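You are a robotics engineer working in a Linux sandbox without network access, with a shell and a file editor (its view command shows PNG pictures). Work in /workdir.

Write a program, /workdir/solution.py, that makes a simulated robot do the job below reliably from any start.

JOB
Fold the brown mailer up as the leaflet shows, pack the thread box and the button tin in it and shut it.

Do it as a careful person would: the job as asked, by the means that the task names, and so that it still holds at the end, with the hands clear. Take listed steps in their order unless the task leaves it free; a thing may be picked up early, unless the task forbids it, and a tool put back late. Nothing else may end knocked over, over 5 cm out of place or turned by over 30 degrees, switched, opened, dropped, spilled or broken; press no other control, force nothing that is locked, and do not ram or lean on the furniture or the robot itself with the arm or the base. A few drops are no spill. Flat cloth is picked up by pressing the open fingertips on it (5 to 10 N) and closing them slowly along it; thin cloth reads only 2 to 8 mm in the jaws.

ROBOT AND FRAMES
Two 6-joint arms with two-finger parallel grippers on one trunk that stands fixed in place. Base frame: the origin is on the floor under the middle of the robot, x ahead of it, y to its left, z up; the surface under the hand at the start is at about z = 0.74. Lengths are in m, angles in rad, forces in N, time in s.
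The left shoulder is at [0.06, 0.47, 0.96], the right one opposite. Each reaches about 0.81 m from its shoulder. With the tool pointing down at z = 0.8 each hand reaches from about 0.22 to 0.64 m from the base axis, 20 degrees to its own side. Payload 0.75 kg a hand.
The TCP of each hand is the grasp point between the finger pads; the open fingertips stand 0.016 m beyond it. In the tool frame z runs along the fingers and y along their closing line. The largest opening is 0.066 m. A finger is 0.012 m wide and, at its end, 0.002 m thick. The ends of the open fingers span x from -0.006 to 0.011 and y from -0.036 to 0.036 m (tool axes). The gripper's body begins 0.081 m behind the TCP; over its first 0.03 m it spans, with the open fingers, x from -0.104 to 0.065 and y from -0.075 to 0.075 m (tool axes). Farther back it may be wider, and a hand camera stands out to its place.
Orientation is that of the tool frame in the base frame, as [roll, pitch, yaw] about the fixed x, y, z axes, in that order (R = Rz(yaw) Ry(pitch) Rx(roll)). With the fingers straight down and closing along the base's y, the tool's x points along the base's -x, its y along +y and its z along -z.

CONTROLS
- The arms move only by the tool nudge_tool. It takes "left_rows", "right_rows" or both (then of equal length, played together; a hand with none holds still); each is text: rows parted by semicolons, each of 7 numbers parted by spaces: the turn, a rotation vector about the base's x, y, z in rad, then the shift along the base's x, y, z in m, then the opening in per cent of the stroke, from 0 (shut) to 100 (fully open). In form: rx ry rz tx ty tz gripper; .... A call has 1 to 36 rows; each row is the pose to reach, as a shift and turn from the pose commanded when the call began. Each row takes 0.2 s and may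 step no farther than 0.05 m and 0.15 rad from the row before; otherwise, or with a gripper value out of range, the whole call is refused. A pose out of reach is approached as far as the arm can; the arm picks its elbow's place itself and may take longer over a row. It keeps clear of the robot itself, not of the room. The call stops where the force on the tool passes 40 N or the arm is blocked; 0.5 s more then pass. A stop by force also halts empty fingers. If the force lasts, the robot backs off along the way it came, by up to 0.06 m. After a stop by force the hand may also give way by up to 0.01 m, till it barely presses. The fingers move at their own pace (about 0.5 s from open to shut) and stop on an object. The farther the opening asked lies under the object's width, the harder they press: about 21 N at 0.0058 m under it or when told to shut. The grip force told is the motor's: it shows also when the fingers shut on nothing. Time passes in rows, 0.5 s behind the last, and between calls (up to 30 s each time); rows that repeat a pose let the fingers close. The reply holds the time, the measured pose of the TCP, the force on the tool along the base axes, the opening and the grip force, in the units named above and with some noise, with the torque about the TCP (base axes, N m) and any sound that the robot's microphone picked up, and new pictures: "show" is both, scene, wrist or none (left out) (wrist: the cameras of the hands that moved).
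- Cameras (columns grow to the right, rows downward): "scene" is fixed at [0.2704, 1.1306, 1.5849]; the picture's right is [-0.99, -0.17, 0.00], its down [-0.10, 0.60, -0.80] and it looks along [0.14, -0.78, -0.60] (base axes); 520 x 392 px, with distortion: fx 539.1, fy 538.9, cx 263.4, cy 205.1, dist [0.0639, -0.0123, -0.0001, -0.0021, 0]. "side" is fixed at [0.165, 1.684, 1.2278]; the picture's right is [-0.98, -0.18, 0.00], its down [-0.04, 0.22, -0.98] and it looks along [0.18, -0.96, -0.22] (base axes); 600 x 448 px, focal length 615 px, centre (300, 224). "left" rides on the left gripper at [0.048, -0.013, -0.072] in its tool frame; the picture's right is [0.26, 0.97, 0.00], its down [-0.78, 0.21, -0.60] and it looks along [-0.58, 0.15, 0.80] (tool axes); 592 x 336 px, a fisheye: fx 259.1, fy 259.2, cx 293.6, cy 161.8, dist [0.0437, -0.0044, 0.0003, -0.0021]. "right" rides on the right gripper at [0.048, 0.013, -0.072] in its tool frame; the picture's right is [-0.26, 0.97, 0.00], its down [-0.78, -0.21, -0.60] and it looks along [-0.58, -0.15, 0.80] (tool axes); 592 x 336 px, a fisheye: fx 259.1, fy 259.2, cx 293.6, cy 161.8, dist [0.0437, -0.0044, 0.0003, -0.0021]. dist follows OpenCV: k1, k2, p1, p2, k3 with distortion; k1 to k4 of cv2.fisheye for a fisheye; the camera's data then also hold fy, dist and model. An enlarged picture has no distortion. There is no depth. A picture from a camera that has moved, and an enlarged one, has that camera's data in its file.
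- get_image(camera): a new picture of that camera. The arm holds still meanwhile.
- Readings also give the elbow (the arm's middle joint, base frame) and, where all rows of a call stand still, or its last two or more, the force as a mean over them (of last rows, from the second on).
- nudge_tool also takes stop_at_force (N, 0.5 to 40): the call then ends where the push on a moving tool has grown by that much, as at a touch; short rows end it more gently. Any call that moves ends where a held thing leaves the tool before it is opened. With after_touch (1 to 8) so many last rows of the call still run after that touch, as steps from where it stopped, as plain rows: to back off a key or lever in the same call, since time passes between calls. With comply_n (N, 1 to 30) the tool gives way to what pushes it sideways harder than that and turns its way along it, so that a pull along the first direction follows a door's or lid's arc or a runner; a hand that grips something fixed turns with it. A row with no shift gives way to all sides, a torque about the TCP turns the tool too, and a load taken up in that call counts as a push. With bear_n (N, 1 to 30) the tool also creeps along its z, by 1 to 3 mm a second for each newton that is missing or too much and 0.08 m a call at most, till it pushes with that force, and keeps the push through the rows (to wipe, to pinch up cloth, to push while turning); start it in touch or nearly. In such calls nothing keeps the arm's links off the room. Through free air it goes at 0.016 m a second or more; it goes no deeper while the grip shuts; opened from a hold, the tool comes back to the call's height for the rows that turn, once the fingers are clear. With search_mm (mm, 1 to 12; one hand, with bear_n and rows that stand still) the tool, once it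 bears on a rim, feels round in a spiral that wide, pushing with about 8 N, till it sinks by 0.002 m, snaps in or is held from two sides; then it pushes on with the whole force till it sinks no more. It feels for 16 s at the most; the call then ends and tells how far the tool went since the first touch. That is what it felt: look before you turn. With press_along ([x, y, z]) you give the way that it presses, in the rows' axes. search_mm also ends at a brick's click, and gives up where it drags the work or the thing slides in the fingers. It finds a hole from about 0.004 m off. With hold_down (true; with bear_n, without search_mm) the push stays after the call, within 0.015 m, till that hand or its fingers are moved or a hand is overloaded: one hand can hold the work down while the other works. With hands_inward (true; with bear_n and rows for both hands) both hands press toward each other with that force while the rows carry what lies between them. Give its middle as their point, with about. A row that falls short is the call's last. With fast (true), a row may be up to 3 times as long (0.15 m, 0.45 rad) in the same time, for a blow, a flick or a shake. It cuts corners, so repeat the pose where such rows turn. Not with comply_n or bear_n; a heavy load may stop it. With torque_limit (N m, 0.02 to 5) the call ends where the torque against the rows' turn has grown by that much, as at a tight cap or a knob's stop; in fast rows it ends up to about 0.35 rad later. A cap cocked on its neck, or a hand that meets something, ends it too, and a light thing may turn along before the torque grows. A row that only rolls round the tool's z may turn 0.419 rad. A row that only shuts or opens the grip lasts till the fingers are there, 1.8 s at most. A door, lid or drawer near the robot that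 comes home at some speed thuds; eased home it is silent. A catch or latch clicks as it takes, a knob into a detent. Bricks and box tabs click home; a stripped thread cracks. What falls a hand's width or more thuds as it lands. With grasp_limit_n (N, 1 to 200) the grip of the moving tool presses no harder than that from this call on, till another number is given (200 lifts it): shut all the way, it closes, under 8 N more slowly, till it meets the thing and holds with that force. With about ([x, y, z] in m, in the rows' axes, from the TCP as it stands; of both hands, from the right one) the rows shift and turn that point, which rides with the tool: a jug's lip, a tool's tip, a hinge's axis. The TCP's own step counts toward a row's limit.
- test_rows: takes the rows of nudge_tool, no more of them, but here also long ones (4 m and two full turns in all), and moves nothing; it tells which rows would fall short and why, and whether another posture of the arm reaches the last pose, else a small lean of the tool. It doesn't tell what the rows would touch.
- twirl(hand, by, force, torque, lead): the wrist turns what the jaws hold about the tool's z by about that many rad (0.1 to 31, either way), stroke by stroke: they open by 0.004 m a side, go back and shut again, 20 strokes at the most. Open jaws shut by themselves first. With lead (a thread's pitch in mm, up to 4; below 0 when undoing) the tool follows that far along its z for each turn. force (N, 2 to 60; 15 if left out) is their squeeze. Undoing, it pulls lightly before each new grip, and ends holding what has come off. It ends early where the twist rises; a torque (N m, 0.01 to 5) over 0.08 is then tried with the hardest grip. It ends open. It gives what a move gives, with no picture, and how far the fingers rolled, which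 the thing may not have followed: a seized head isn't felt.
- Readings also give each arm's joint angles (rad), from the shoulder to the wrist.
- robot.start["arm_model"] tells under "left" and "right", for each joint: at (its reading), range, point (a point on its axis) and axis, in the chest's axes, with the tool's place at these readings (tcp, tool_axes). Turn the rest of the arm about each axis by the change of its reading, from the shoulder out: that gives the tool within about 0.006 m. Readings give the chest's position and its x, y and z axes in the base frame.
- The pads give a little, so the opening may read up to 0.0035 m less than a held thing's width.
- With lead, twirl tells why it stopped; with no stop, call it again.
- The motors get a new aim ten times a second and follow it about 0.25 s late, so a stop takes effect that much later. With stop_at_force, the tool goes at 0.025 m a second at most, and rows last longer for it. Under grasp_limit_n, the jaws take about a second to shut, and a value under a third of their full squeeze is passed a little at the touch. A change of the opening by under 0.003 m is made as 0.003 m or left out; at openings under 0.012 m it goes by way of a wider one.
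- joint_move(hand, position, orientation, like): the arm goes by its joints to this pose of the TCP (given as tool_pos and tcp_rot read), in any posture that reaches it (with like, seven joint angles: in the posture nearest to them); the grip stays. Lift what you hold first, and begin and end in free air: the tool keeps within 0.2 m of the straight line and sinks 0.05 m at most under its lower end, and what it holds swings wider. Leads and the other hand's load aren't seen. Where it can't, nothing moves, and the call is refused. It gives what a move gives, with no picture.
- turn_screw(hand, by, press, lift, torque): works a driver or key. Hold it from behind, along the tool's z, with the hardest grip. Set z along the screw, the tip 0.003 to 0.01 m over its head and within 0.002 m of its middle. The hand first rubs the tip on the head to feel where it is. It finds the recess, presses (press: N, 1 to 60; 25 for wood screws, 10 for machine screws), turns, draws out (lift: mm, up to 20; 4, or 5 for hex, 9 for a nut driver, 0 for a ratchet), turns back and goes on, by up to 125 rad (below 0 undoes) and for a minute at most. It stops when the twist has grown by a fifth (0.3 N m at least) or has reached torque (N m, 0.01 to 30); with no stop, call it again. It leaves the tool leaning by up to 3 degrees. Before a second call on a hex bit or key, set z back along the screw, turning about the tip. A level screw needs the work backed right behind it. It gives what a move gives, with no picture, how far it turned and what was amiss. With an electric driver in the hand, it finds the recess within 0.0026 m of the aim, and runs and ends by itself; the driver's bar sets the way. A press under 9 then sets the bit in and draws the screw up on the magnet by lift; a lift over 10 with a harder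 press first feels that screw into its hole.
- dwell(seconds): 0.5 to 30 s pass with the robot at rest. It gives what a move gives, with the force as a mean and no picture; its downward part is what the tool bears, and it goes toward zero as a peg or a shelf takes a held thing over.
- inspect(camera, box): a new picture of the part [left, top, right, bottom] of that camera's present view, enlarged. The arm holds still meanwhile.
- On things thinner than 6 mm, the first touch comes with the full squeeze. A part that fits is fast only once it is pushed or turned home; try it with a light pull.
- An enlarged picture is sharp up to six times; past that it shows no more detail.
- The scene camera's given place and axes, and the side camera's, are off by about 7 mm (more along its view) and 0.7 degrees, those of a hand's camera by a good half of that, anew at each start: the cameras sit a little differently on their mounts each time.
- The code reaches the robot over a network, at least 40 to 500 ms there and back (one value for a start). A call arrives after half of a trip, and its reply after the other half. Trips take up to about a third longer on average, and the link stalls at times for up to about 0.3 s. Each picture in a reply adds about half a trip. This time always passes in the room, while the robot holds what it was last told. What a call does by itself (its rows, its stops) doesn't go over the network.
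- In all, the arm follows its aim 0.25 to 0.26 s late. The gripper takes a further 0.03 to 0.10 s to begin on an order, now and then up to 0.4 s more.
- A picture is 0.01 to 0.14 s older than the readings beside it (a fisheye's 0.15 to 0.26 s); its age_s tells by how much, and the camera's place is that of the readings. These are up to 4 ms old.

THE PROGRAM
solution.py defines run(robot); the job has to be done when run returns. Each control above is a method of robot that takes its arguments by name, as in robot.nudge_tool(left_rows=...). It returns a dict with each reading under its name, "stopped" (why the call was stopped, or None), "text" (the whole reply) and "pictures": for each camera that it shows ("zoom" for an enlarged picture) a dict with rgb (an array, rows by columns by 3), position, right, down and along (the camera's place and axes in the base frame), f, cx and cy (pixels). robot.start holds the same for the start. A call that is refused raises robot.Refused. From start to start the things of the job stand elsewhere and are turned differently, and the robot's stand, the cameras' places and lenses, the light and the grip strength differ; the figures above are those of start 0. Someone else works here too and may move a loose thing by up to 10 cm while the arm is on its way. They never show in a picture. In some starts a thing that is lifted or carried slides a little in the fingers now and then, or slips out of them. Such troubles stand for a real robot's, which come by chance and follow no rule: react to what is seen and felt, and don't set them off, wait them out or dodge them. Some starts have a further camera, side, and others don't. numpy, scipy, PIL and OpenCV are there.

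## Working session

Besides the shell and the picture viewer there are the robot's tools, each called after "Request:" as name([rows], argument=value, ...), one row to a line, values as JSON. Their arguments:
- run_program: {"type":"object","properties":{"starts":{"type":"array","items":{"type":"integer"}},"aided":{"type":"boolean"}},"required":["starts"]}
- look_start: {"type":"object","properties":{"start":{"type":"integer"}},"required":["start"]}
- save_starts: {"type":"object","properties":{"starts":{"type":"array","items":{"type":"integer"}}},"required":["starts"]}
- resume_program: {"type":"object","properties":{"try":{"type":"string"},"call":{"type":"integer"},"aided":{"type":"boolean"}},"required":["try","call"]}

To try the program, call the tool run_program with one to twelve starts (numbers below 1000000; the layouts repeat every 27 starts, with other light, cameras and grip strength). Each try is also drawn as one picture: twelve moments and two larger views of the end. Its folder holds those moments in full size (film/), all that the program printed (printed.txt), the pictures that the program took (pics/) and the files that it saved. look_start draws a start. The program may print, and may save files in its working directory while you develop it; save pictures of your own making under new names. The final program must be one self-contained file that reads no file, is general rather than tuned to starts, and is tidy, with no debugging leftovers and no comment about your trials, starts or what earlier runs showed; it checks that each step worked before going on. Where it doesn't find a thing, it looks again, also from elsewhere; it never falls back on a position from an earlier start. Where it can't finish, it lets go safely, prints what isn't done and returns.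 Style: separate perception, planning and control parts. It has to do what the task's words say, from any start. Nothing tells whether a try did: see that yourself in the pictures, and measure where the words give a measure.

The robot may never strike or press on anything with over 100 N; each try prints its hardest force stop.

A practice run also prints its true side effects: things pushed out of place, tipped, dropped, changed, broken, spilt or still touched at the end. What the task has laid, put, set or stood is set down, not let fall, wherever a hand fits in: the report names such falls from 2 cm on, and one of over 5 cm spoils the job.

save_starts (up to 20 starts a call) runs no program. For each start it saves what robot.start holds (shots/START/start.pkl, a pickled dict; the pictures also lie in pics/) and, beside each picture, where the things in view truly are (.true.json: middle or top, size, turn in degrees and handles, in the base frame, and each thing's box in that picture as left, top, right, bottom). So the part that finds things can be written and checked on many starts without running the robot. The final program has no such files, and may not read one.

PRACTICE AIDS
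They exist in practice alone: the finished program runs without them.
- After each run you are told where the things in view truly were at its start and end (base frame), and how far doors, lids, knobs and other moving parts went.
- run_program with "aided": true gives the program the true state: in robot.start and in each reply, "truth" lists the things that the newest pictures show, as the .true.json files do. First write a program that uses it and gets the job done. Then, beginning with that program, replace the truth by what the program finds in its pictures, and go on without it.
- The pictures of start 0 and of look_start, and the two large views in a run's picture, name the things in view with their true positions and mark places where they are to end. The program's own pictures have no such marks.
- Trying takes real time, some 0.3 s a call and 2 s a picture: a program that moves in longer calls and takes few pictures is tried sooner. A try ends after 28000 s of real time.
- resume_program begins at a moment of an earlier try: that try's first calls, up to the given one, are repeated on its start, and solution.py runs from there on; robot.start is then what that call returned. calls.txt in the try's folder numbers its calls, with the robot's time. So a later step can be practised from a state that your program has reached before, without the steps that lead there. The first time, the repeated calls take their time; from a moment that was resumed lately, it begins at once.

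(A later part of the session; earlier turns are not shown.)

```bash
cd /workdir && ls runs | tail -20 && grep RECOVER runs/076*/say.txt; wc -l src/*.py
```

```text
072_start24
072_start25
072_start26
072_start4
072_start9
073_start11
074_start11
075_start11
076_start108
076_start109
076_start111
076_start113
076_start115
076_start116
076_start119
076_start120
076_start122
076_start128
076_start131
076_start134
runs/076_start109/say.txt: RECOVER[78] stopped in row 1 (left hand): the force on the tool passed its limit at 43 N (the readings prise_front:1453 set_grip:1257 give_up:1197
runs/076_start109/say.txt: RECOVER[463] it did not hold
runs/076_start109/say.txt: RECOVER[505] it did not hold
runs/076_start109/say.txt: RECOVER[528] it did not hold
runs/076_start109/say.txt: RECOVER[552] it did not hold
runs/076_start113/say.txt: RECOVER[388] the button tin slipped from the fingers pack:1978 put_in:1652 check_grip:1650
runs/076_start115/say.txt: RECOVER[363] the fingers missed the button tin pack:1976 fetch:1965 pick_up:1629
runs/076_start116/say.txt: RECOVER[455] it did not hold
runs/076_start119/say.txt: RECOVER[340] the mailer is not to be made out observe:1815
runs/076_start122/say.txt: RECOVER[190] it did not hold
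runs/076_start122/say.txt: RECOVER[357] stopped in row 3 (left hand): the force on the tool passed its limit at 40 N (the readings roll_side:1953 let_go:1369 give_up:1197
runs/076_start122/say.txt: RECOVER[438] the button tin slipped from the fingers pack:1978 put_in:1652 check_grip:1650
runs/076_start131/say.txt: RECOVER[391] the fingers missed the button tin pack:1976 fetch:1965 pick_up:1629
   92 src/a_geometry.py
  277 src/b_models.py
  400 src/c_perception.py
  241 src/d_planning.py
  278 src/e_control.py
  449 src/f_skills.py
  347 src/g_job.py
 2084 total
```

```bash
cd /workdir && cat src/g_job.py
```

```text
# ---------------------------------------------------------------- the job

# `changed` names the creases and goods to look at after `act`, `place` numbers one of the
# work places, and `needs` holds the earlier steps that are checked again before another try.
Step = namedtuple("Step", "purpose act changed done place holder hold_kind needs", defaults=(None, None, None, ()))


def linked(*steps):
    """The steps, with the last one depending on the others."""
    return [*steps[:-1], steps[-1]._replace(needs=steps[:-1])]


class Job:
    """Decides what to do next from what it sees, and checks each step."""

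    def __init__(self, robot):
        self.arms = Arms(robot)
        self.mailer = Mailer(None)
        self.skills = Skills(self.arms, self.mailer)
        self.goods = [Good("thread box", (80, 46, 18), "red", False), Good("button tin", (53, 53, 17), "blue", True)]
        self.places, self.table_edge = None, None
        self.holder, self.hold_kind = None, None

    # Looking

    def survey(self):
        """Find the blank, and calibrate arms and cameras on it."""
        arms, mailer = self.arms, self.mailer
        for side, hand in arms.hands.items():
            found = find_mount(Picture(arms.robot.start["pictures"][side]), hand.mount)
            if found is not None:
                hand.seen_mount, hand.mount_weight = found
            hand.mount = hand.seen_mount
            arms.anchor(hand)
        arms.play({hand: hand.swing([hand.joints_for(rest_pose(hand))]) for hand in arms.hands.values()})
        for _ in range(3):
            before = arms.look_over_scene()
            pictures = [before] + [arms.look(hand) for hand in arms.hands.values()]
            mailer.frame = search_blank(pictures, (0.35, 0.1), 0.25, np.radians(np.arange(-60, 61, 4)))
            self.table_edge = self.table_edge or mailer.frame[0, 3] - 0.1
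            views = {hand: self.view_blank(hand) for hand in arms.hands.values()}
            if min(map(len, views.values())) >= 3 and not blank_has_moved(before, arms.look_over_scene(), mailer):
                mailer.frame = calibrate(views, mailer.frame)
                self.places = work_places(self.table_edge, mailer.frame[2, 3])
                return
        raise Failure("the flat mailer is not to be seen")

    def view_blank(self, hand):
        """A hand's views of the blank from several postures."""
        views, frame = [], self.mailer.frame
        for tip in survey_poses(hand, frame):
            with suppress(Failure):
                self.skills.travel(hand, tip)
            picture = self.arms.look(hand)
            yaws = rotvec(frame[:3, :3])[2] + np.radians(np.arange(-9, 10, 3))
            fit = fit_blank(picture, search_blank([picture], frame[:2, 3], 0.05, yaws))
            if fit is not None:
                views.append((hand.joints.copy(), *fit))
        self.skills.park(hand)
        return views

    def observe(self, *changed):
        """Measure the mailer's place, and the named creases and goods, with the free hands' cameras.
        While in doubt, look again from elsewhere."""
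        if all(hand is self.holder or len(hand.load) for hand in self.arms.hands.values()):
            self.release()
        hands = [hand for hand in self.arms.hands.values() if hand is not self.holder and not len(hand.load)]
        pictures = []
        for enough, *tips in zip((GOOD_FIT, GOOD_FIT, LEAST_FIT), *(watch_poses(hand, self.mailer) for hand in hands)):
            for hand, tip in zip(hands, tips):
                self.skills.travel(hand, tip, 66)
            pictures += [self.arms.look(hand).cut_off(self.table_edge) for hand in hands]
            if self.measure(pictures, [name for name in CREASES if name in set(changed) - self.mailer.fixed], enough):
                break
        else:
            raise Failure("the mailer is not to be made out")
        for good in self.goods:
            if good.name in changed:
                self.note(good, pictures)

    def measure(self, pictures, changed, enough):
        seen, fit = track(pictures, self.mailer, changed)
        if fit > enough:
            self.mailer.frame, self.mailer.angles = seen.frame, seen.angles
        return fit > enough

    def note(self, good, pictures):
        """Note where the pictures show a good; returns the share of its outline that they show."""
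        frame, share = max((locate(picture, good, self.table_edge) for picture in pictures), key=lambda fit: fit[1])
        good.frame = frame if share > 0.3 else None
        return share

    def sees(self, good):
        return self.note(good, [self.arms.look(self.arms.right)]) > 0.6

    def find(self, good):
        """Look for a good where it was last seen or where the scene camera shows it, then all over the table."""
        guesses = good.frame, locate(self.arms.look_over_scene(), good, self.table_edge)[0]
        for spot in [frame[:3, 3] for frame in guesses if frame is not None] + search_spots(self.mailer):
            for _ in range(2):
                self.skills.travel(self.arms.right, look_down_pose(self.arms.right, spot), 66)
                if self.sees(good) or self.is_packed(good):
                    return
                if good.frame is None:
                    break
                spot = good.frame[:3, 3]
        raise Failure(f"the {good.name} is not to be found")

    def place_in_mailer(self, good):
        return np.full(3, np.inf) if good.frame is None else apply(inverse(self.mailer.frame), good.frame[:3, 3]) / MM

    def is_packed(self, good):
        return (np.abs(self.place_in_mailer(good)[:2]) < (36, 66)).all()

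    # Holding and placing the mailer

    def release(self):
        if self.holder is not None:
            hand, self.holder = self.holder, None
            self.skills.let_go(hand)

    def take_hold(self, hand, kind):
        self.release()
        getattr(self.skills, f"hold_{kind}")(hand)
        self.holder, self.hold_kind = hand, kind

    def hold(self, hand, kind, place=None):
        """Take hold of the mailer, slide it to the place if one is given, and check it."""
        if (self.holder, self.hold_kind) != (hand, kind):
            self.free_hands()
            self.take_hold(hand, kind)
        if place is not None:
            self.skills.slide(hand, place)
        expected = self.mailer.frame
        self.observe()
        if not lies_at(self.mailer, expected, 0.014, 8):
            self.free_hands()

    def free_hands(self):
        if self.holder is not None:
            self.release()
            self.observe()

    def bring(self, place, hand):
        """Move the mailer to a place, with this hand if it can."""
        if self.mailer.angles["front"] < 60:
            self.free_hands()
            self.skills.drag(place)
            self.observe()
        else:
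            hands = [hand for hand in (hand, self.arms.other(hand)) if not len(hand.load)]
            self.hold(*choose_slide(hands, self.mailer, place), place)

    def prepare(self, place, holder, kind, exactly=False):
        """Have the mailer lie at a place, held by that hand in that way."""
        if exactly and not lies_at(self.mailer, place, 0.008, 3):
            self.bring(place, holder or self.arms.left)
        for _ in range(6):
            held = (self.holder, self.hold_kind) == (holder, kind)
            if not lies_at(self.mailer, place, 0.02, 8) or (kind == "front" and not held):
                self.bring(place, holder or self.arms.left)
            elif holder is None:
                return self.free_hands()
            elif not held:
                self.hold(holder, kind)
            else:
                return
        raise Failure("the mailer does not stay in its place")

    def recover(self, changed):
        """After a try that went wrong, draw both hands back and see how things stand."""
        self.holder = None
        for hand in self.arms.hands.values():
            self.skills.withdraw(hand)
        try:
            self.observe(*changed, "front", "back")
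        except Failure:
            self.observe(*changed, *CREASES)

    # Steps

    def lift_back(self):
        self.skills.slip_under_lid(self.arms.left)
        self.take_hold(self.arms.right, "floor")
        self.skills.lift_back(self.arms.left)

    def raise_side(self, hand):
        if self.mailer.angles[f"{hand.side} wing"] > 3.5 and "back" in self.mailer.fixed:
            self.skills.lay_wing_back(hand)
        self.skills.raise_side(hand)

    def roll_side(self, hand):
        """Roll a side in till its tab clicks. It can only do so while the back wall stands upright."""
        arms, skills, other = self.arms, self.skills, self.arms.other(hand)
        if self.mailer.angles["back"] < 86:
            skills.nudge_back(hand)
            self.observe("back")
            if self.mailer.angles["back"] < 83:
                self.hold(other, "ear")
        clicks, panels = arms.clicks, [f"{hand.side} {panel}" for panel in ("outer", "top", "inner")]
        skills.push_side_over(hand)
        self.mailer.angles.update(zip(panels, (52, 34, 72)))  # where the side springs back to without a click
        for attempt in range(3):
            if attempt and self.hold_kind != "ear":
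                self.take_hold(other, "ear")
            if attempt:
                skills.loosen_side(hand)
            skills.squeeze_side(hand)
            if arms.clicks == clicks:
                skills.stroke_side(hand)
            if arms.clicks > clicks:
                self.mailer.lock(hand.side)
                break
        skills.let_go(hand)
        if arms.clicks > clicks:
            skills.press_side(hand)

    def fetch(self, good):
        """Pick a good up; if the mailer stands too near it, the other hand takes that aside meanwhile."""
        hand = self.arms.right
        if max(grasp_ease(hand, self.mailer, grasp) for grasp in grasps_of(good)) < 0.08:
            self.hold(self.arms.left, "front", self.places[1])
        self.skills.travel(hand, shifted(choose_grasp(hand, good, self.mailer), 0.08 * UP), 66)
        if not self.sees(good):
            self.find(good)
        self.skills.pick_up(hand, good)
        if self.holder is not None:
            self.skills.travel(hand, shifted(hand.goal, [0, -0.1, 0.03]))
            self.skills.slide(self.holder, self.places[2])

    def pack(self, good):
        hand = self.arms.right
        if not len(hand.load):
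            self.find(good)
            if self.is_packed(good):
                return
            self.fetch(good)
        self.observe()
        self.skills.put_in(hand, good)

    def fold_wing(self, hand):
        self.skills.fold_wing(hand)
        self.release()  # only the other hand's camera sees this wing

    def shut_lid(self):
        self.skills.park(self.arms.right)
        self.skills.shut_lid(self.arms.left)

    def press_lid(self):
        hand = self.arms.left
        self.skills.travel(hand, shifted(on_lid(self.mailer, self.mailer.angles["lid"], 5)[0], 0.02 * UP), 66)
        self.skills.press_lid(hand)

    def steps(self):
        """The job in the leaflet's order."""
        left, right, skills, (box, tin) = self.arms.left, self.arms.right, self.skills, self.goods

        def stands(name, least):
            return self.mailer.angles[name] > least

        def fold(purpose, act, changed, least, *setting):
            return Step(purpose, act, changed, partial(stands, changed[0], least), *setting)

        def ears(hand, holder):
            return [fold(f"fold the {hand.side} {end} ear in", partial(skills.fold_ear, hand, end),
                         [f"{hand.side} {end} ear", "back"], 55, 1, holder, "front") for end in ("back", "front")]

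        def side(hand, holder, place):
            outer = f"{hand.side} outer"
            return linked(fold(f"raise the {hand.side} side", partial(self.raise_side, hand), [outer],
                               30, place, holder, "front"),
                          Step(f"roll the {hand.side} side in", partial(self.roll_side, hand), [outer],
                               lambda: outer in self.mailer.fixed, 2, holder, "front"))

        def pack(good):
            return Step(f"pack the {good.name}", partial(self.pack, good), [good.name], lambda: self.is_packed(good), 2)

        def flap(name, act, least, holder):  # the flaps of a lid that is half way down have gone in
            return Step(f"fold the {name} in", act, [name], lambda: stands(name, least) or stands("lid", 35),
                        2, holder, "side")

        *flaps, shut = linked(flap("left wing", partial(self.fold_wing, left), 82, right),
                              flap("tuck", partial(skills.fold_tuck, right), 45, left),
                              flap("right wing", partial(self.fold_wing, right), 82, left),
                              fold("shut the lid", self.shut_lid, ["lid"], 66, 2))
        return [
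            *linked(fold("prise the front wall up", partial(skills.prise_front, left), ["front"], 10, 0, right, "flat"),
                    fold("fold the front wall", partial(skills.fold_front, left), ["front"], 66, 0, right, "flat")),
            *linked(fold("lift the back wall", self.lift_back, ["back", "left wing"], 28, 1, right, "front"),
                    fold("fold the back wall", partial(skills.fold_back, left), ["back", "lid"], 72, 1, right, "flat")),
            *ears(left, right),
            *ears(right, left),
            *side(right, left, 1),
            *side(left, right, 2),
            *linked(pack(box), Step(f"make room for the {tin.name}", partial(skills.push_left, right), [box.name],
                                    lambda: 33 < self.place_in_mailer(box)[1] < 66, 2)),
            pack(tin),
            *flaps,
            *linked(shut, fold("press the lid home", self.press_lid, ["lid"], 84)),
        ]

    def carry_out(self, step):
        """Try a step till it is seen to be done."""
        trouble = "it did not hold"
        for attempt in range(4):
            if step.done():
                return
            try:
                for earlier in step.needs if attempt else ():
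                    self.carry_out(earlier)
                if step.place is not None:
                    self.prepare(self.places[step.place], step.holder, step.hold_kind, attempt > 0)
                step.act()
                self.observe(*step.changed)
            except Failure as failure:
                trouble = failure
            else:
                if step.done():
                    return
            self.recover([name for each in (step, *step.needs) for name in each.changed])
        if not step.done():
            raise Failure(trouble)

    def clear_hands(self):
        """Set down what is carried, let go and get the hands clear."""
        for hand in self.arms.hands.values():
            with suppress(Failure):
                self.skills.withdraw(hand)
                if len(hand.load):
                    self.skills.put_back(hand)
                self.skills.park(hand)


def run(robot):
    job = Job(robot)
    steps = job.steps()
    try:
        job.survey()
        job.observe()
        while steps:
            job.carry_out(steps[0])
            steps.pop(0)
        print("The mailer is folded, packed and shut.")
    except Exception as trouble:  # whatever went wrong, the hands have to let go
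        print(f"Stopped: {trouble}. Not done: {'; '.join(step.purpose for step in steps)}.")
    job.clear_hands()
```

```bash
cd /workdir && cat src/f_skills.py
```

```text
# ---------------------------------------------------------------- control: the moves on the mailer
# Points are in mm and attitudes in degrees, in the mailer's frame.

class Skills:
    def __init__(self, arms, mailer):
        self.arms, self.mailer = arms, mailer
        self.last_grasp = None

    def travel(self, hand, tip, width=None):
        if width is not None:
            hand.grip = 100 * width * MM / OPENING
        self.arms.travel(hand, tip, self.mailer)

    def park(self, hand):
        self.travel(hand, rest_pose(hand))

    def follow(self, hand, stops, **options):
        """Go through pairs of a pose and an opening in mm."""
        self.arms.move(hand, *(tip for tip, _ in stops), widths=[width * MM for _, width in stops], **options)

    # Holding the mailer

    def touch_down(self, hand, hold, force):
        """Bear on the flat card with the shut fingers; `hold` is a spot, a lean and a spin."""
        high, over, down = way_down(self.mailer, hold)
        self.travel(hand, high, 0)
        self.arms.move(hand, over)
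        self.arms.settle(hand)
        self.arms.move(hand, down, speed=0.02)
        self.arms.press(hand, force / 2)
        self.arms.press(hand, force)

    def pinch(self, hand, force, *way):
        """Come down over a wall and take it by its faces."""
        self.travel(hand, drawn_back(way[0], 0.045), 32)
        self.arms.settle(hand)
        self.arms.move(hand, *way, speed=0.06)
        self.arms.set_grip(hand, 0, grasp_limit_n=force)
        if hand.width < 0.6 * MM:
            raise Failure("the fingers shut on nothing")

    def hold_flat(self, hand):
        self.touch_down(hand, flat_hold(hand, self.mailer), 13)

    def hold_floor(self, hand):
        self.touch_down(hand, ((18, -68), (-22, -37), 165), 13)

    def hold_front(self, hand):
        """Take the front wall, which sets it upright."""
        self.pinch(hand, 15, *(front_grasp(hand, self.mailer, angle) for angle in (self.mailer.angles["front"], 90)))
        self.mailer.angles["front"] = 88

    def hold_side(self, hand):
        """Take a finished side wall and bear down on it."""
        self.pinch(hand, FULL_GRIP, side_grasp(hand, self.mailer))
        self.arms.press(hand, 12)

    def hold_ear(self, hand):
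        """Take a back ear and bear down on it, which draws the back wall upright."""
        mailer, side, name = self.mailer, SIDES[hand.side], f"{hand.side} back ear"

        def grasp(angle):  # the ear turned a little outward leaves room for the other hand
            ear = mailer.moved_with(name, {"back": 90, name: 90}, {"back": angle, name: 78})
            return ear.tool((20, 84.8 * side, 28), (-32, 0), -180 * side)

        self.pinch(hand, FULL_GRIP, grasp(mailer.angles["back"]))
        hand.push = -12 * UP
        self.arms.move(hand, grasp(93), speed=0.01)
        mailer.angles["back"] = 89

    def let_go(self, hand):
        """Stop bearing down, open the fingers if they hold anything, and draw back."""
        arms = self.arms
        hand.push = np.zeros(3)
        if hand.goal[2, 3] < TABLE_Z + 10 * MM:
            arms.move(hand, shifted(hand.goal, 15 * MM * UP), speed=0.04)
        else:
            arms.play({hand: [hand.aim]})
            arms.set_grip(hand, max(hand.width, 0.026))
        arms.move(hand, drawn_back(hand.goal, 0.055))

    def withdraw(self, hand):
        """Get a hand clear of the work from wherever it stands; it keeps a good that it carries."""
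        try:
            if len(hand.load):
                self.arms.move(hand, shifted(hand.goal, 0.05 * UP), speed=0.05)
            elif hand.goal[2, 3] < TABLE_Z + 0.2:
                self.let_go(hand)
        except Failure:
            self.arms.anchor(hand)

    def drag(self, target):
        """Slide the flat blank along the table under the fingertips; it takes both hands to turn it."""
        arms, mailer = self.arms, self.mailer
        holds = drag_holds(arms.hands.values(), mailer, target)
        for hand in arms.hands.values():
            if hand in holds:
                self.touch_down(hand, holds[hand], 9)
            else:
                self.park(hand)
        ends = {hand: target @ inverse(mailer.frame) @ hand.goal for hand in holds}
        for hand, end in ends.items():
            way = (end - hand.goal)[:3, 3]
            hand.push += 3 * way / max(np.linalg.norm(way), 0.02)
        arms.move_together(ends, 0.05)
        mailer.frame = target
        for hand in ends:
            self.let_go(hand)

    def slide(self, hand, target):
        """Slide the mailer to a place by the wall that the hand pinches, and bear down on it there."""
        arms, mailer = self.arms, self.mailer
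        hand.push = np.zeros(3)
        arms.move(hand, target @ inverse(mailer.frame) @ hand.goal, speed=0.05)
        arms.settle(hand, UP)
        arms.press(hand, 10)
        mailer.frame = target

    def slip_under(self, hand, way, rise, tilt):
        """The other hand lifts and tilts the mailer by its front wall while this one slips a finger under the card."""
        arms, holder = self.arms, self.arms.other(hand)
        self.travel(hand, way[0], 66)
        arms.move(hand, way[1])
        arms.settle(hand)
        held, trim, holder.push = holder.goal, holder.trim, np.zeros(3)
        roll = self.mailer.frame[:3, 0] * SIDES[hand.side] * np.radians(tilt)
        arms.move(holder, shifted(turn_about(held[:3, 3], roll) @ held, rise * MM * UP), speed=0.03)
        arms.settle(holder)
        arms.move(hand, *way[2:], speed=0.05)
        holder.trim = trim
        arms.move(holder, held, speed=0.03)
        arms.press(holder, 10)

    # Front and back wall

    def prise_front(self, hand):
        """Raise the flat front wall by its edge: one finger closes on the edge, the other bears
        on the floor behind the crease, and the hand turns about that one."""
        arms, mailer = self.arms, self.mailer
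        near, far = -1, 1

        def tool(finger, u, z, turn):
            return mailer.tool((u, 24, z), (turn, 0), -90, finger * hand.width / 2 / MM)

        def height(finger):
            return apply(inverse(mailer.frame) @ hand.tip, [0, finger * hand.width / 2, 0])[2] / MM

        self.travel(hand, mailer.tool((-84, 24, 50), (-4, 0), -90), 66)
        arms.move(hand, tool(near, -117, 6.5, -4), speed=0.06)
        arms.settle(hand)
        arms.move(hand, tool(near, -117, -3, -4), speed=0.02)
        table = height(near)
        arms.move(hand, tool(near, -116, table + 0.5, -4), tool(near, -109.5, table + 0.5, -4), speed=0.015)
        arms.settle(hand, UP)
        lean, pivot = -2.4, table + 3
        for _ in range(4):
            hand.aim = hand.joints_for(tool(far, -43.5, pivot, lean))
            arms.press(hand, 11, far, 2 * mailer.frame[:3, 0])
            pivot = height(far)
            step = pivot - height(near)
            if 2.3 < step < 3.3:
                break
            lean -= np.degrees((2.9 - step) * MM / OPENING)
        arms.set_grip(hand, 50 * MM, grasp_limit_n=5)
        if hand.width > 56 * MM:
            for rock in (0.7, 0):
                arms.play({hand: [hand.joints_for(tool(far, -43.5, pivot, lean + rock))] * 2})
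            arms.move(hand, tool(far, -43.5, pivot, lean + 8), speed=0.015)
            lean = 40
            arms.move(hand, tool(far, -43.5, pivot, lean), speed=0.025)
            mailer.angles["front"] = 19
        hand.push = np.zeros(3)
        arms.move(hand, tool(far, -47, pivot + 15, lean), speed=0.06)
        hand.grip = 100.0
        arms.move(hand, tool(far, -55, pivot + 55, 0))

    def fold_front(self, hand):
        """Sweep the front wall far past the right angle at which it is to rest, and hold it till the crease sets."""
        def fingers(*way):
            return [self.mailer.tool((u, -32, z), (0, 21), -90, -33.3) for u, z in way]

        self.travel(hand, *fingers((-118, 60)), 66)
        self.arms.move(hand, *fingers((-118, 20)))
        self.arms.settle(hand)
        self.arms.move(hand, *fingers((-118, 6), (-108, 8), (-98, 22), (-85, 34), (-72, 42), (-55, 47), (-36, 45),
                                      (-23, 36)), speed=0.04)
        self.arms.move(hand, *fingers((-13, 23)), speed=0.004)  # the ears' corners rub on the sides and give way slowly
        self.arms.wait(7)
        self.arms.move(hand, *fingers((-30, 42), (-55, 50), (-70, 55)), speed=0.05)
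        self.arms.move(hand, *fingers((-70, 100)))
        self.mailer.angles.update({"front": 83, "left front ear": -8, "right front ear": -8})

    def slip_under_lid(self, hand):
        self.slip_under(hand, [self.mailer.tool((150, v, z), (0, 55), 0, 33.3)
                               for v, z in ((155, 45), (144, 7), (70, 5))], 36, 8)

    def lift_back(self, hand):
        """With a finger under the lid, raise it and the back wall half way."""
        def finger(angle, v, lean, spin):
            return self.mailer.tool(behind_back_wall(angle, 93, v, 2.5), lean, spin, 33.3)

        way = [finger(*stop) for stop in ((8, 64, (0, 55), 0), (15, 56, (0, 55), -5), (30, 55, (0, 55), -20),
                                          (50, 55, (0, 55), -40), (70, 55, (0, 55), -60), (85, 58, (8, 52), -78))]
        self.arms.move(hand, *way, speed=0.05)
        self.arms.wait(4)
        self.arms.move(hand, way[4], way[3], finger(28, 55, (0, 55), -25), finger(28, 150, (0, 55), -25))
        self.mailer.angles["back"] = 42

    def fold_back(self, hand):
        """Push the raised back wall over by the lid, and hold it till the crease sets."""
        def fingers(*way):
            return [self.mailer.tool(behind_back_wall(angle, radius, v, 4), lean, spin)
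                    for angle, radius, v, lean, spin in way]

        over = fingers((25, 95, 50, (20, 55), -60), (55, 95, 50, (20, 55), -60), (75, 95, 50, (25, 50), -70),
                       (92, 93, 50, (28, 40), -80), (105, 90, 50, (25, 25), -90), (122, 87, 50, (15, 18), -90),
                       (135, 76, 45, (8, 15), -90))
        away = fingers((138, 56, 45, (8, 15), -90), (120, 72, 50, (15, 18), -90), (105, 85, 50, (25, 25), -90),
                       (80, 85, 50, (35, 35), -90), (65, 85, 50, (35, 40), -90), (65, 85, 150, (25, 35), -90))
        self.travel(hand, *fingers((25, 95, 150, (20, 55), -60)), 0)
        self.arms.move(hand, *over, speed=0.09)
        self.arms.move(hand, *fingers((141, 62, 40, (5, 12), -90), (143, 52, 40, (0, 10), -90)), speed=0.04)
        for _ in range(5):  # the ears' corners now rub on the sides, and only give way to a steady push
            hand.aim = hand.joints.copy()
            self.arms.press(hand, 13, aside=-8 * self.mailer.frame[:3, 0])
            self.arms.wait(2)
            if (hand.tip - self.mailer.frame)[2, 3] < 33 * MM:
                break
        self.arms.wait(5)
        hand.push = np.zeros(3)
        self.arms.move(hand, *away)
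        self.mailer.angles.update({"back": 87, "left back ear": -16, "right back ear": -16})

    def nudge_back(self, hand):
        """Straddle a flat wing and push the back wall upright by the lid; let it come back gently."""
        finger = partial(astride_wing, hand, self.mailer)
        behind = 68 + 120 * np.tan(np.radians(90 - self.mailer.angles["back"]))
        self.travel(hand, finger(behind, 150), 66)
        self.arms.move(hand, finger(behind, 66))
        self.arms.move(hand, finger(44, 66), speed=0.04)
        self.arms.move(hand, finger(75, 66), speed=0.02)
        self.arms.move(hand, finger(90, 70), finger(90, 150))

    def lay_wing_back(self, hand):
        """Push a wing that stands a little forward out of the side's way."""
        finger = partial(astride_wing, hand, self.mailer)
        self.travel(hand, finger(85, 160), 66)
        self.arms.move(hand, finger(85, 112))
        self.arms.settle(hand)
        self.arms.move(hand, finger(122, 112), speed=0.04)
        self.arms.move(hand, finger(95, 112), finger(95, 160))
        self.mailer.angles[f"{hand.side} wing"] = 0

    # Ears and sides

    def fold_ear(self, hand, end):
        """Push an ear round with the shut fingers, far past the right angle at which it is to rest."""
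        arms, mailer, name = self.arms, self.mailer, f"{hand.side} {end} ear"
        beside = partial(beside_ear, hand, mailer, end)
        start, gap = np.clip(mailer.angles[name], -30, 0), 27 if end == "back" else 20
        self.travel(hand, beside(start, 70, gap), 0)
        arms.move(hand, beside(start, 38, gap))
        arms.settle(hand)
        arms.move(hand, *map(beside, (start, 10, 35, 60, 90, 120, 140, 158)), speed=0.06)
        arms.wait(3)
        arms.move(hand, beside(140), beside(115), beside(85), beside(75, 38, 10), speed=0.08)
        mailer.angles.update({name: 88, "back": min(mailer.angles["back"], 76)})
        arms.move(hand, drawn_back(hand.goal, 0.06))

    def raise_side(self, hand):
        """Slip one open finger under a side and swing it upright."""
        side = SIDES[hand.side]

        def fingers(*way):
            spots = [radius * np.array([np.cos(np.radians(angle)), np.sin(np.radians(angle))]) for radius, angle in way]
            return [self.mailer.tool((-12, side * (88.2 + out), z), (0, 42 * side), 0, 33.3 * side) for out, z in spots]

        self.slip_under(hand, fingers((150, 16), (138, 6), (126, 5), (111, 4)), 18, 3.5)
        self.arms.move(hand, *fingers((105, 15), (98, 30), (95, 50), (92, 75), (88, 96)), speed=0.08)
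        self.arms.wait(3)
        self.arms.move(hand, *fingers((92, 80), (110, 55), (150, 40)))
        self.mailer.angles[f"{hand.side} outer"] = 48

    def push_side_over(self, hand):
        """Push a raised side over its ears with the inner finger."""
        finger = partial(astride_side, hand, self.mailer)
        self.travel(hand, *finger(200, 72, 66, 20))
        self.follow(hand, [finger(130, 85, 66, 12), finger(90, 92, 66, 5), finger(66, 97, 66), finger(54, 94, 66)],
                    speed=0.07)

    def squeeze_side(self, hand):
        """Go down astride a side that has been pushed over, and squeeze its two walls together."""
        finger = partial(astride_side, hand, self.mailer)
        self.follow(hand, [finger(44, 78, 66), finger(42, 61, 66), finger(45, 46, 58), finger(54, 31, 42)], speed=0.04)
        self.follow(hand, [finger(60, 20, 32), finger(65, 11, 25, 0, -4)], speed=0.03)
        hand.grip = 0.0
        self.arms.move(hand, finger(80, 11.5, 9.5, 0, 3)[0], speed=0.012, grasp_limit_n=FULL_GRIP)

    def loosen_side(self, hand):
        """Let a squeezed side spring half way back, for another try."""
        finger = partial(astride_side, hand, self.mailer)
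        hand.push = np.zeros(3)
        self.follow(hand, [finger(62, 24, 30), finger(54, 33, 42), finger(45, 46, 58), finger(42, 61, 66)],
                    speed=0.03, grasp_limit_n=FULL_GRIP)

    def stroke_side(self, hand):
        """Stroke a rolled side downward under a light grip, which draws its tab into the slot."""
        arms, side = self.arms, SIDES[hand.side]
        high, low = (self.mailer.tool((-10, side * 85, z), (-8, 0), -180 * side) for z in (32, 21))
        hand.push = np.zeros(3)
        arms.set_grip(hand, 0.014)
        arms.move(hand, high, speed=0.05)
        arms.set_grip(hand, 0, grasp_limit_n=14)
        hand.push = -16 * UP
        arms.move(hand, low, speed=0.01)

    def press_side(self, hand):
        """Press the top of a rolled side level, which sets its tab deep in the slot."""
        def over(z):
            return astride_side(hand, self.mailer, 82, z, 4)

        self.follow(hand, [over(72)], grasp_limit_n=FULL_GRIP)
        self.arms.settle(hand)
        self.follow(hand, [over(60)], speed=0.02)
        self.arms.press(hand, 10)
        self.arms.wait(3)
        hand.push = np.zeros(3)
        self.follow(hand, [over(100)])

    # Goods

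    def pick_up(self, hand, good):
        arms, grasp = self.arms, choose_grasp(hand, good, self.mailer)
        self.travel(hand, shifted(grasp, 0.035 * UP), 66)
        arms.settle(hand)
        arms.move(hand, grasp, speed=0.05)
        arms.set_grip(hand, good.size[1] + 4 * MM)
        arms.set_grip(hand, 0, grasp_limit_n=10)
        if not good.fills(hand.width):
            raise Failure(f"the fingers missed the {good.name}")
        hand.load, self.last_grasp = apply(inverse(grasp) @ good.frame, good.rims), grasp
        arms.move(hand, shifted(grasp, 0.05 * UP))

    def put_back(self, hand):
        """Set the held good down where it was picked up."""
        self.travel(hand, shifted(self.last_grasp, 0.05 * UP))
        self.arms.move(hand, self.last_grasp, speed=0.04)
        hand.load = NO_LOAD
        self.arms.set_grip(hand, OPENING)
        self.arms.move(hand, shifted(self.last_grasp, 0.06 * UP))

    def put_in(self, hand, good):
        """Set the held good down on the mailer's floor, right of its middle."""
        arms = self.arms

        def over(rise, u=0):
            return self.mailer.tool((u, -22, 8.5 + rise), (-17, -3), 180)

        def check_grip():
            if not len(hand.load):
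                raise Failure(f"the {good.name} slipped from the fingers")

        check_grip()
        self.travel(hand, over(90, -22))
        check_grip()
        for rise, speed in ((70, 0.1), (10, 0.07)):
            arms.move(hand, over(rise), speed=speed)
            arms.settle(hand)
            check_grip()
        arms.move(hand, over(-2), speed=0.02)
        arms.set_grip(hand, good.size[1] + 6 * MM)
        hand.load, good.frame = NO_LOAD, self.mailer.frame @ pose(position=(0, -22 * MM, CARD / 2))
        arms.move(hand, over(65))

    def push_left(self, hand):
        """Make room for the second good: the opening fingers slide the first one to the left."""
        def spot(v, z, roll):
            return self.mailer.tool((0, v, z), (-17, -roll), 180)

        self.travel(hand, spot(-52, 72, 0), 0)
        self.arms.move(hand, spot(-52, 9, 0))
        self.follow(hand, [(spot(-17, 9, 4), 66)], speed=0.025, grasp_limit_n=FULL_GRIP)
        self.follow(hand, [(spot(-22, 15, 4), 55), (spot(-22, 85, 6), 55)])

    # Lid

    def fold_wing(self, hand):
        """Sweep a wing round with one finger, then squeeze it toward the lid with both. The finger
        goes ahead of the wing's crease by as much more as arm, lid and box give way."""
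        side = SIDES[hand.side]

        def fingers(*way):
            return [(self.mailer.tool((51.5 - ahead, side * (76.8 + outward), 113), (0, 60 * side), -90 * side,
                                      -side * width / 2), width) for ahead, outward, width in way]

        self.travel(hand, *fingers((-20, 85, 50))[0])
        self.follow(hand, fingers((-18, 40, 50)))
        self.arms.settle(hand)
        self.follow(hand, fingers((0, 40, 50), (29, 36, 50), (44, 27, 54), (52, 14, 58), (51, 0, 58), (45, -13, 54),
                                  (37, -19, 46)), speed=0.04, grasp_limit_n=FULL_GRIP)
        self.follow(hand, fingers((27.5, -25, 33), (16.5, -30.5, 20)), speed=0.025)
        self.arms.wait(8)
        self.follow(hand, fingers((31, -18, 38), (38, -4, 48), (39, 17, 50), (51, 55, 50)), speed=0.06)
        self.mailer.angles[f"{hand.side} wing"] = 87

    def fold_tuck(self, hand):
        """Pinch the tuck flap from the side and turn it about its crease."""
        arms, mailer = self.arms, self.mailer

        def grasp(angle):
            tuck = mailer.moved_with("tuck", {"back": 90}, {**mailer.angles, "tuck": angle})
            return tuck.tool((51.5, -55, 189), (0, -88), -90)

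        now = mailer.angles["tuck"]
        self.pinch(hand, FULL_GRIP, grasp(now))
        arms.move(hand, *map(grasp, np.linspace(now, 110, 6)[1:]), speed=0.06)
        arms.wait(4)
        arms.move(hand, grasp(85), grasp(65), speed=0.08)
        mailer.angles["tuck"] = 61
        arms.set_grip(hand, 0.03)
        arms.move(hand, drawn_back(hand.goal, 0.065))

    def shut_lid(self, hand):
        """Take lid and tuck flap across their corner, lead the flap in behind the front wall and press the lid down."""
        mailer = self.mailer

        def on_tuck(lid, tuck, width, rise=0):
            return mailer.tool(corner_spots(lid, tuck, 32)[0] + rise * UP, (15, 10), -90, -width / 2), width

        def on_both(lid, tuck):
            front, rear = corner_spots(lid, tuck)
            return mailer.tool((front + rear) / 2, (90 - lid - tuck / 2, 0), -90), np.linalg.norm(front - rear)

        self.travel(hand, *on_tuck(0, 60, 66, 30))
        self.arms.settle(hand)
        self.follow(hand, [on_tuck(0, 65, 66), on_tuck(6, 90, 60), on_tuck(14, 104, 48), on_both(22, 114)], speed=0.035)
        self.follow(hand, [on_both(35, 120), on_both(50, 120), on_both(60, 120), on_both(68, 118)], speed=0.035)
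        self.follow(hand, [on_lid(mailer, 72, 28, 50), on_lid(mailer, 80, 15)], speed=0.03)
        self.press_lid(hand)

    def press_lid(self, hand):
        """Press the lid down with one finger, and hold it till its crease sets."""
        self.arms.move(hand, on_lid(self.mailer, 92, 5)[0], speed=0.03)
        self.arms.press(hand, 6, 1)
        self.arms.wait(8)
        hand.push = np.zeros(3)
        self.arms.move(hand, shifted(hand.goal, 0.06 * UP), speed=0.04)
        self.mailer.angles.update(dict.fromkeys(("lid", "tuck", "left wing", "right wing"), 90))
```

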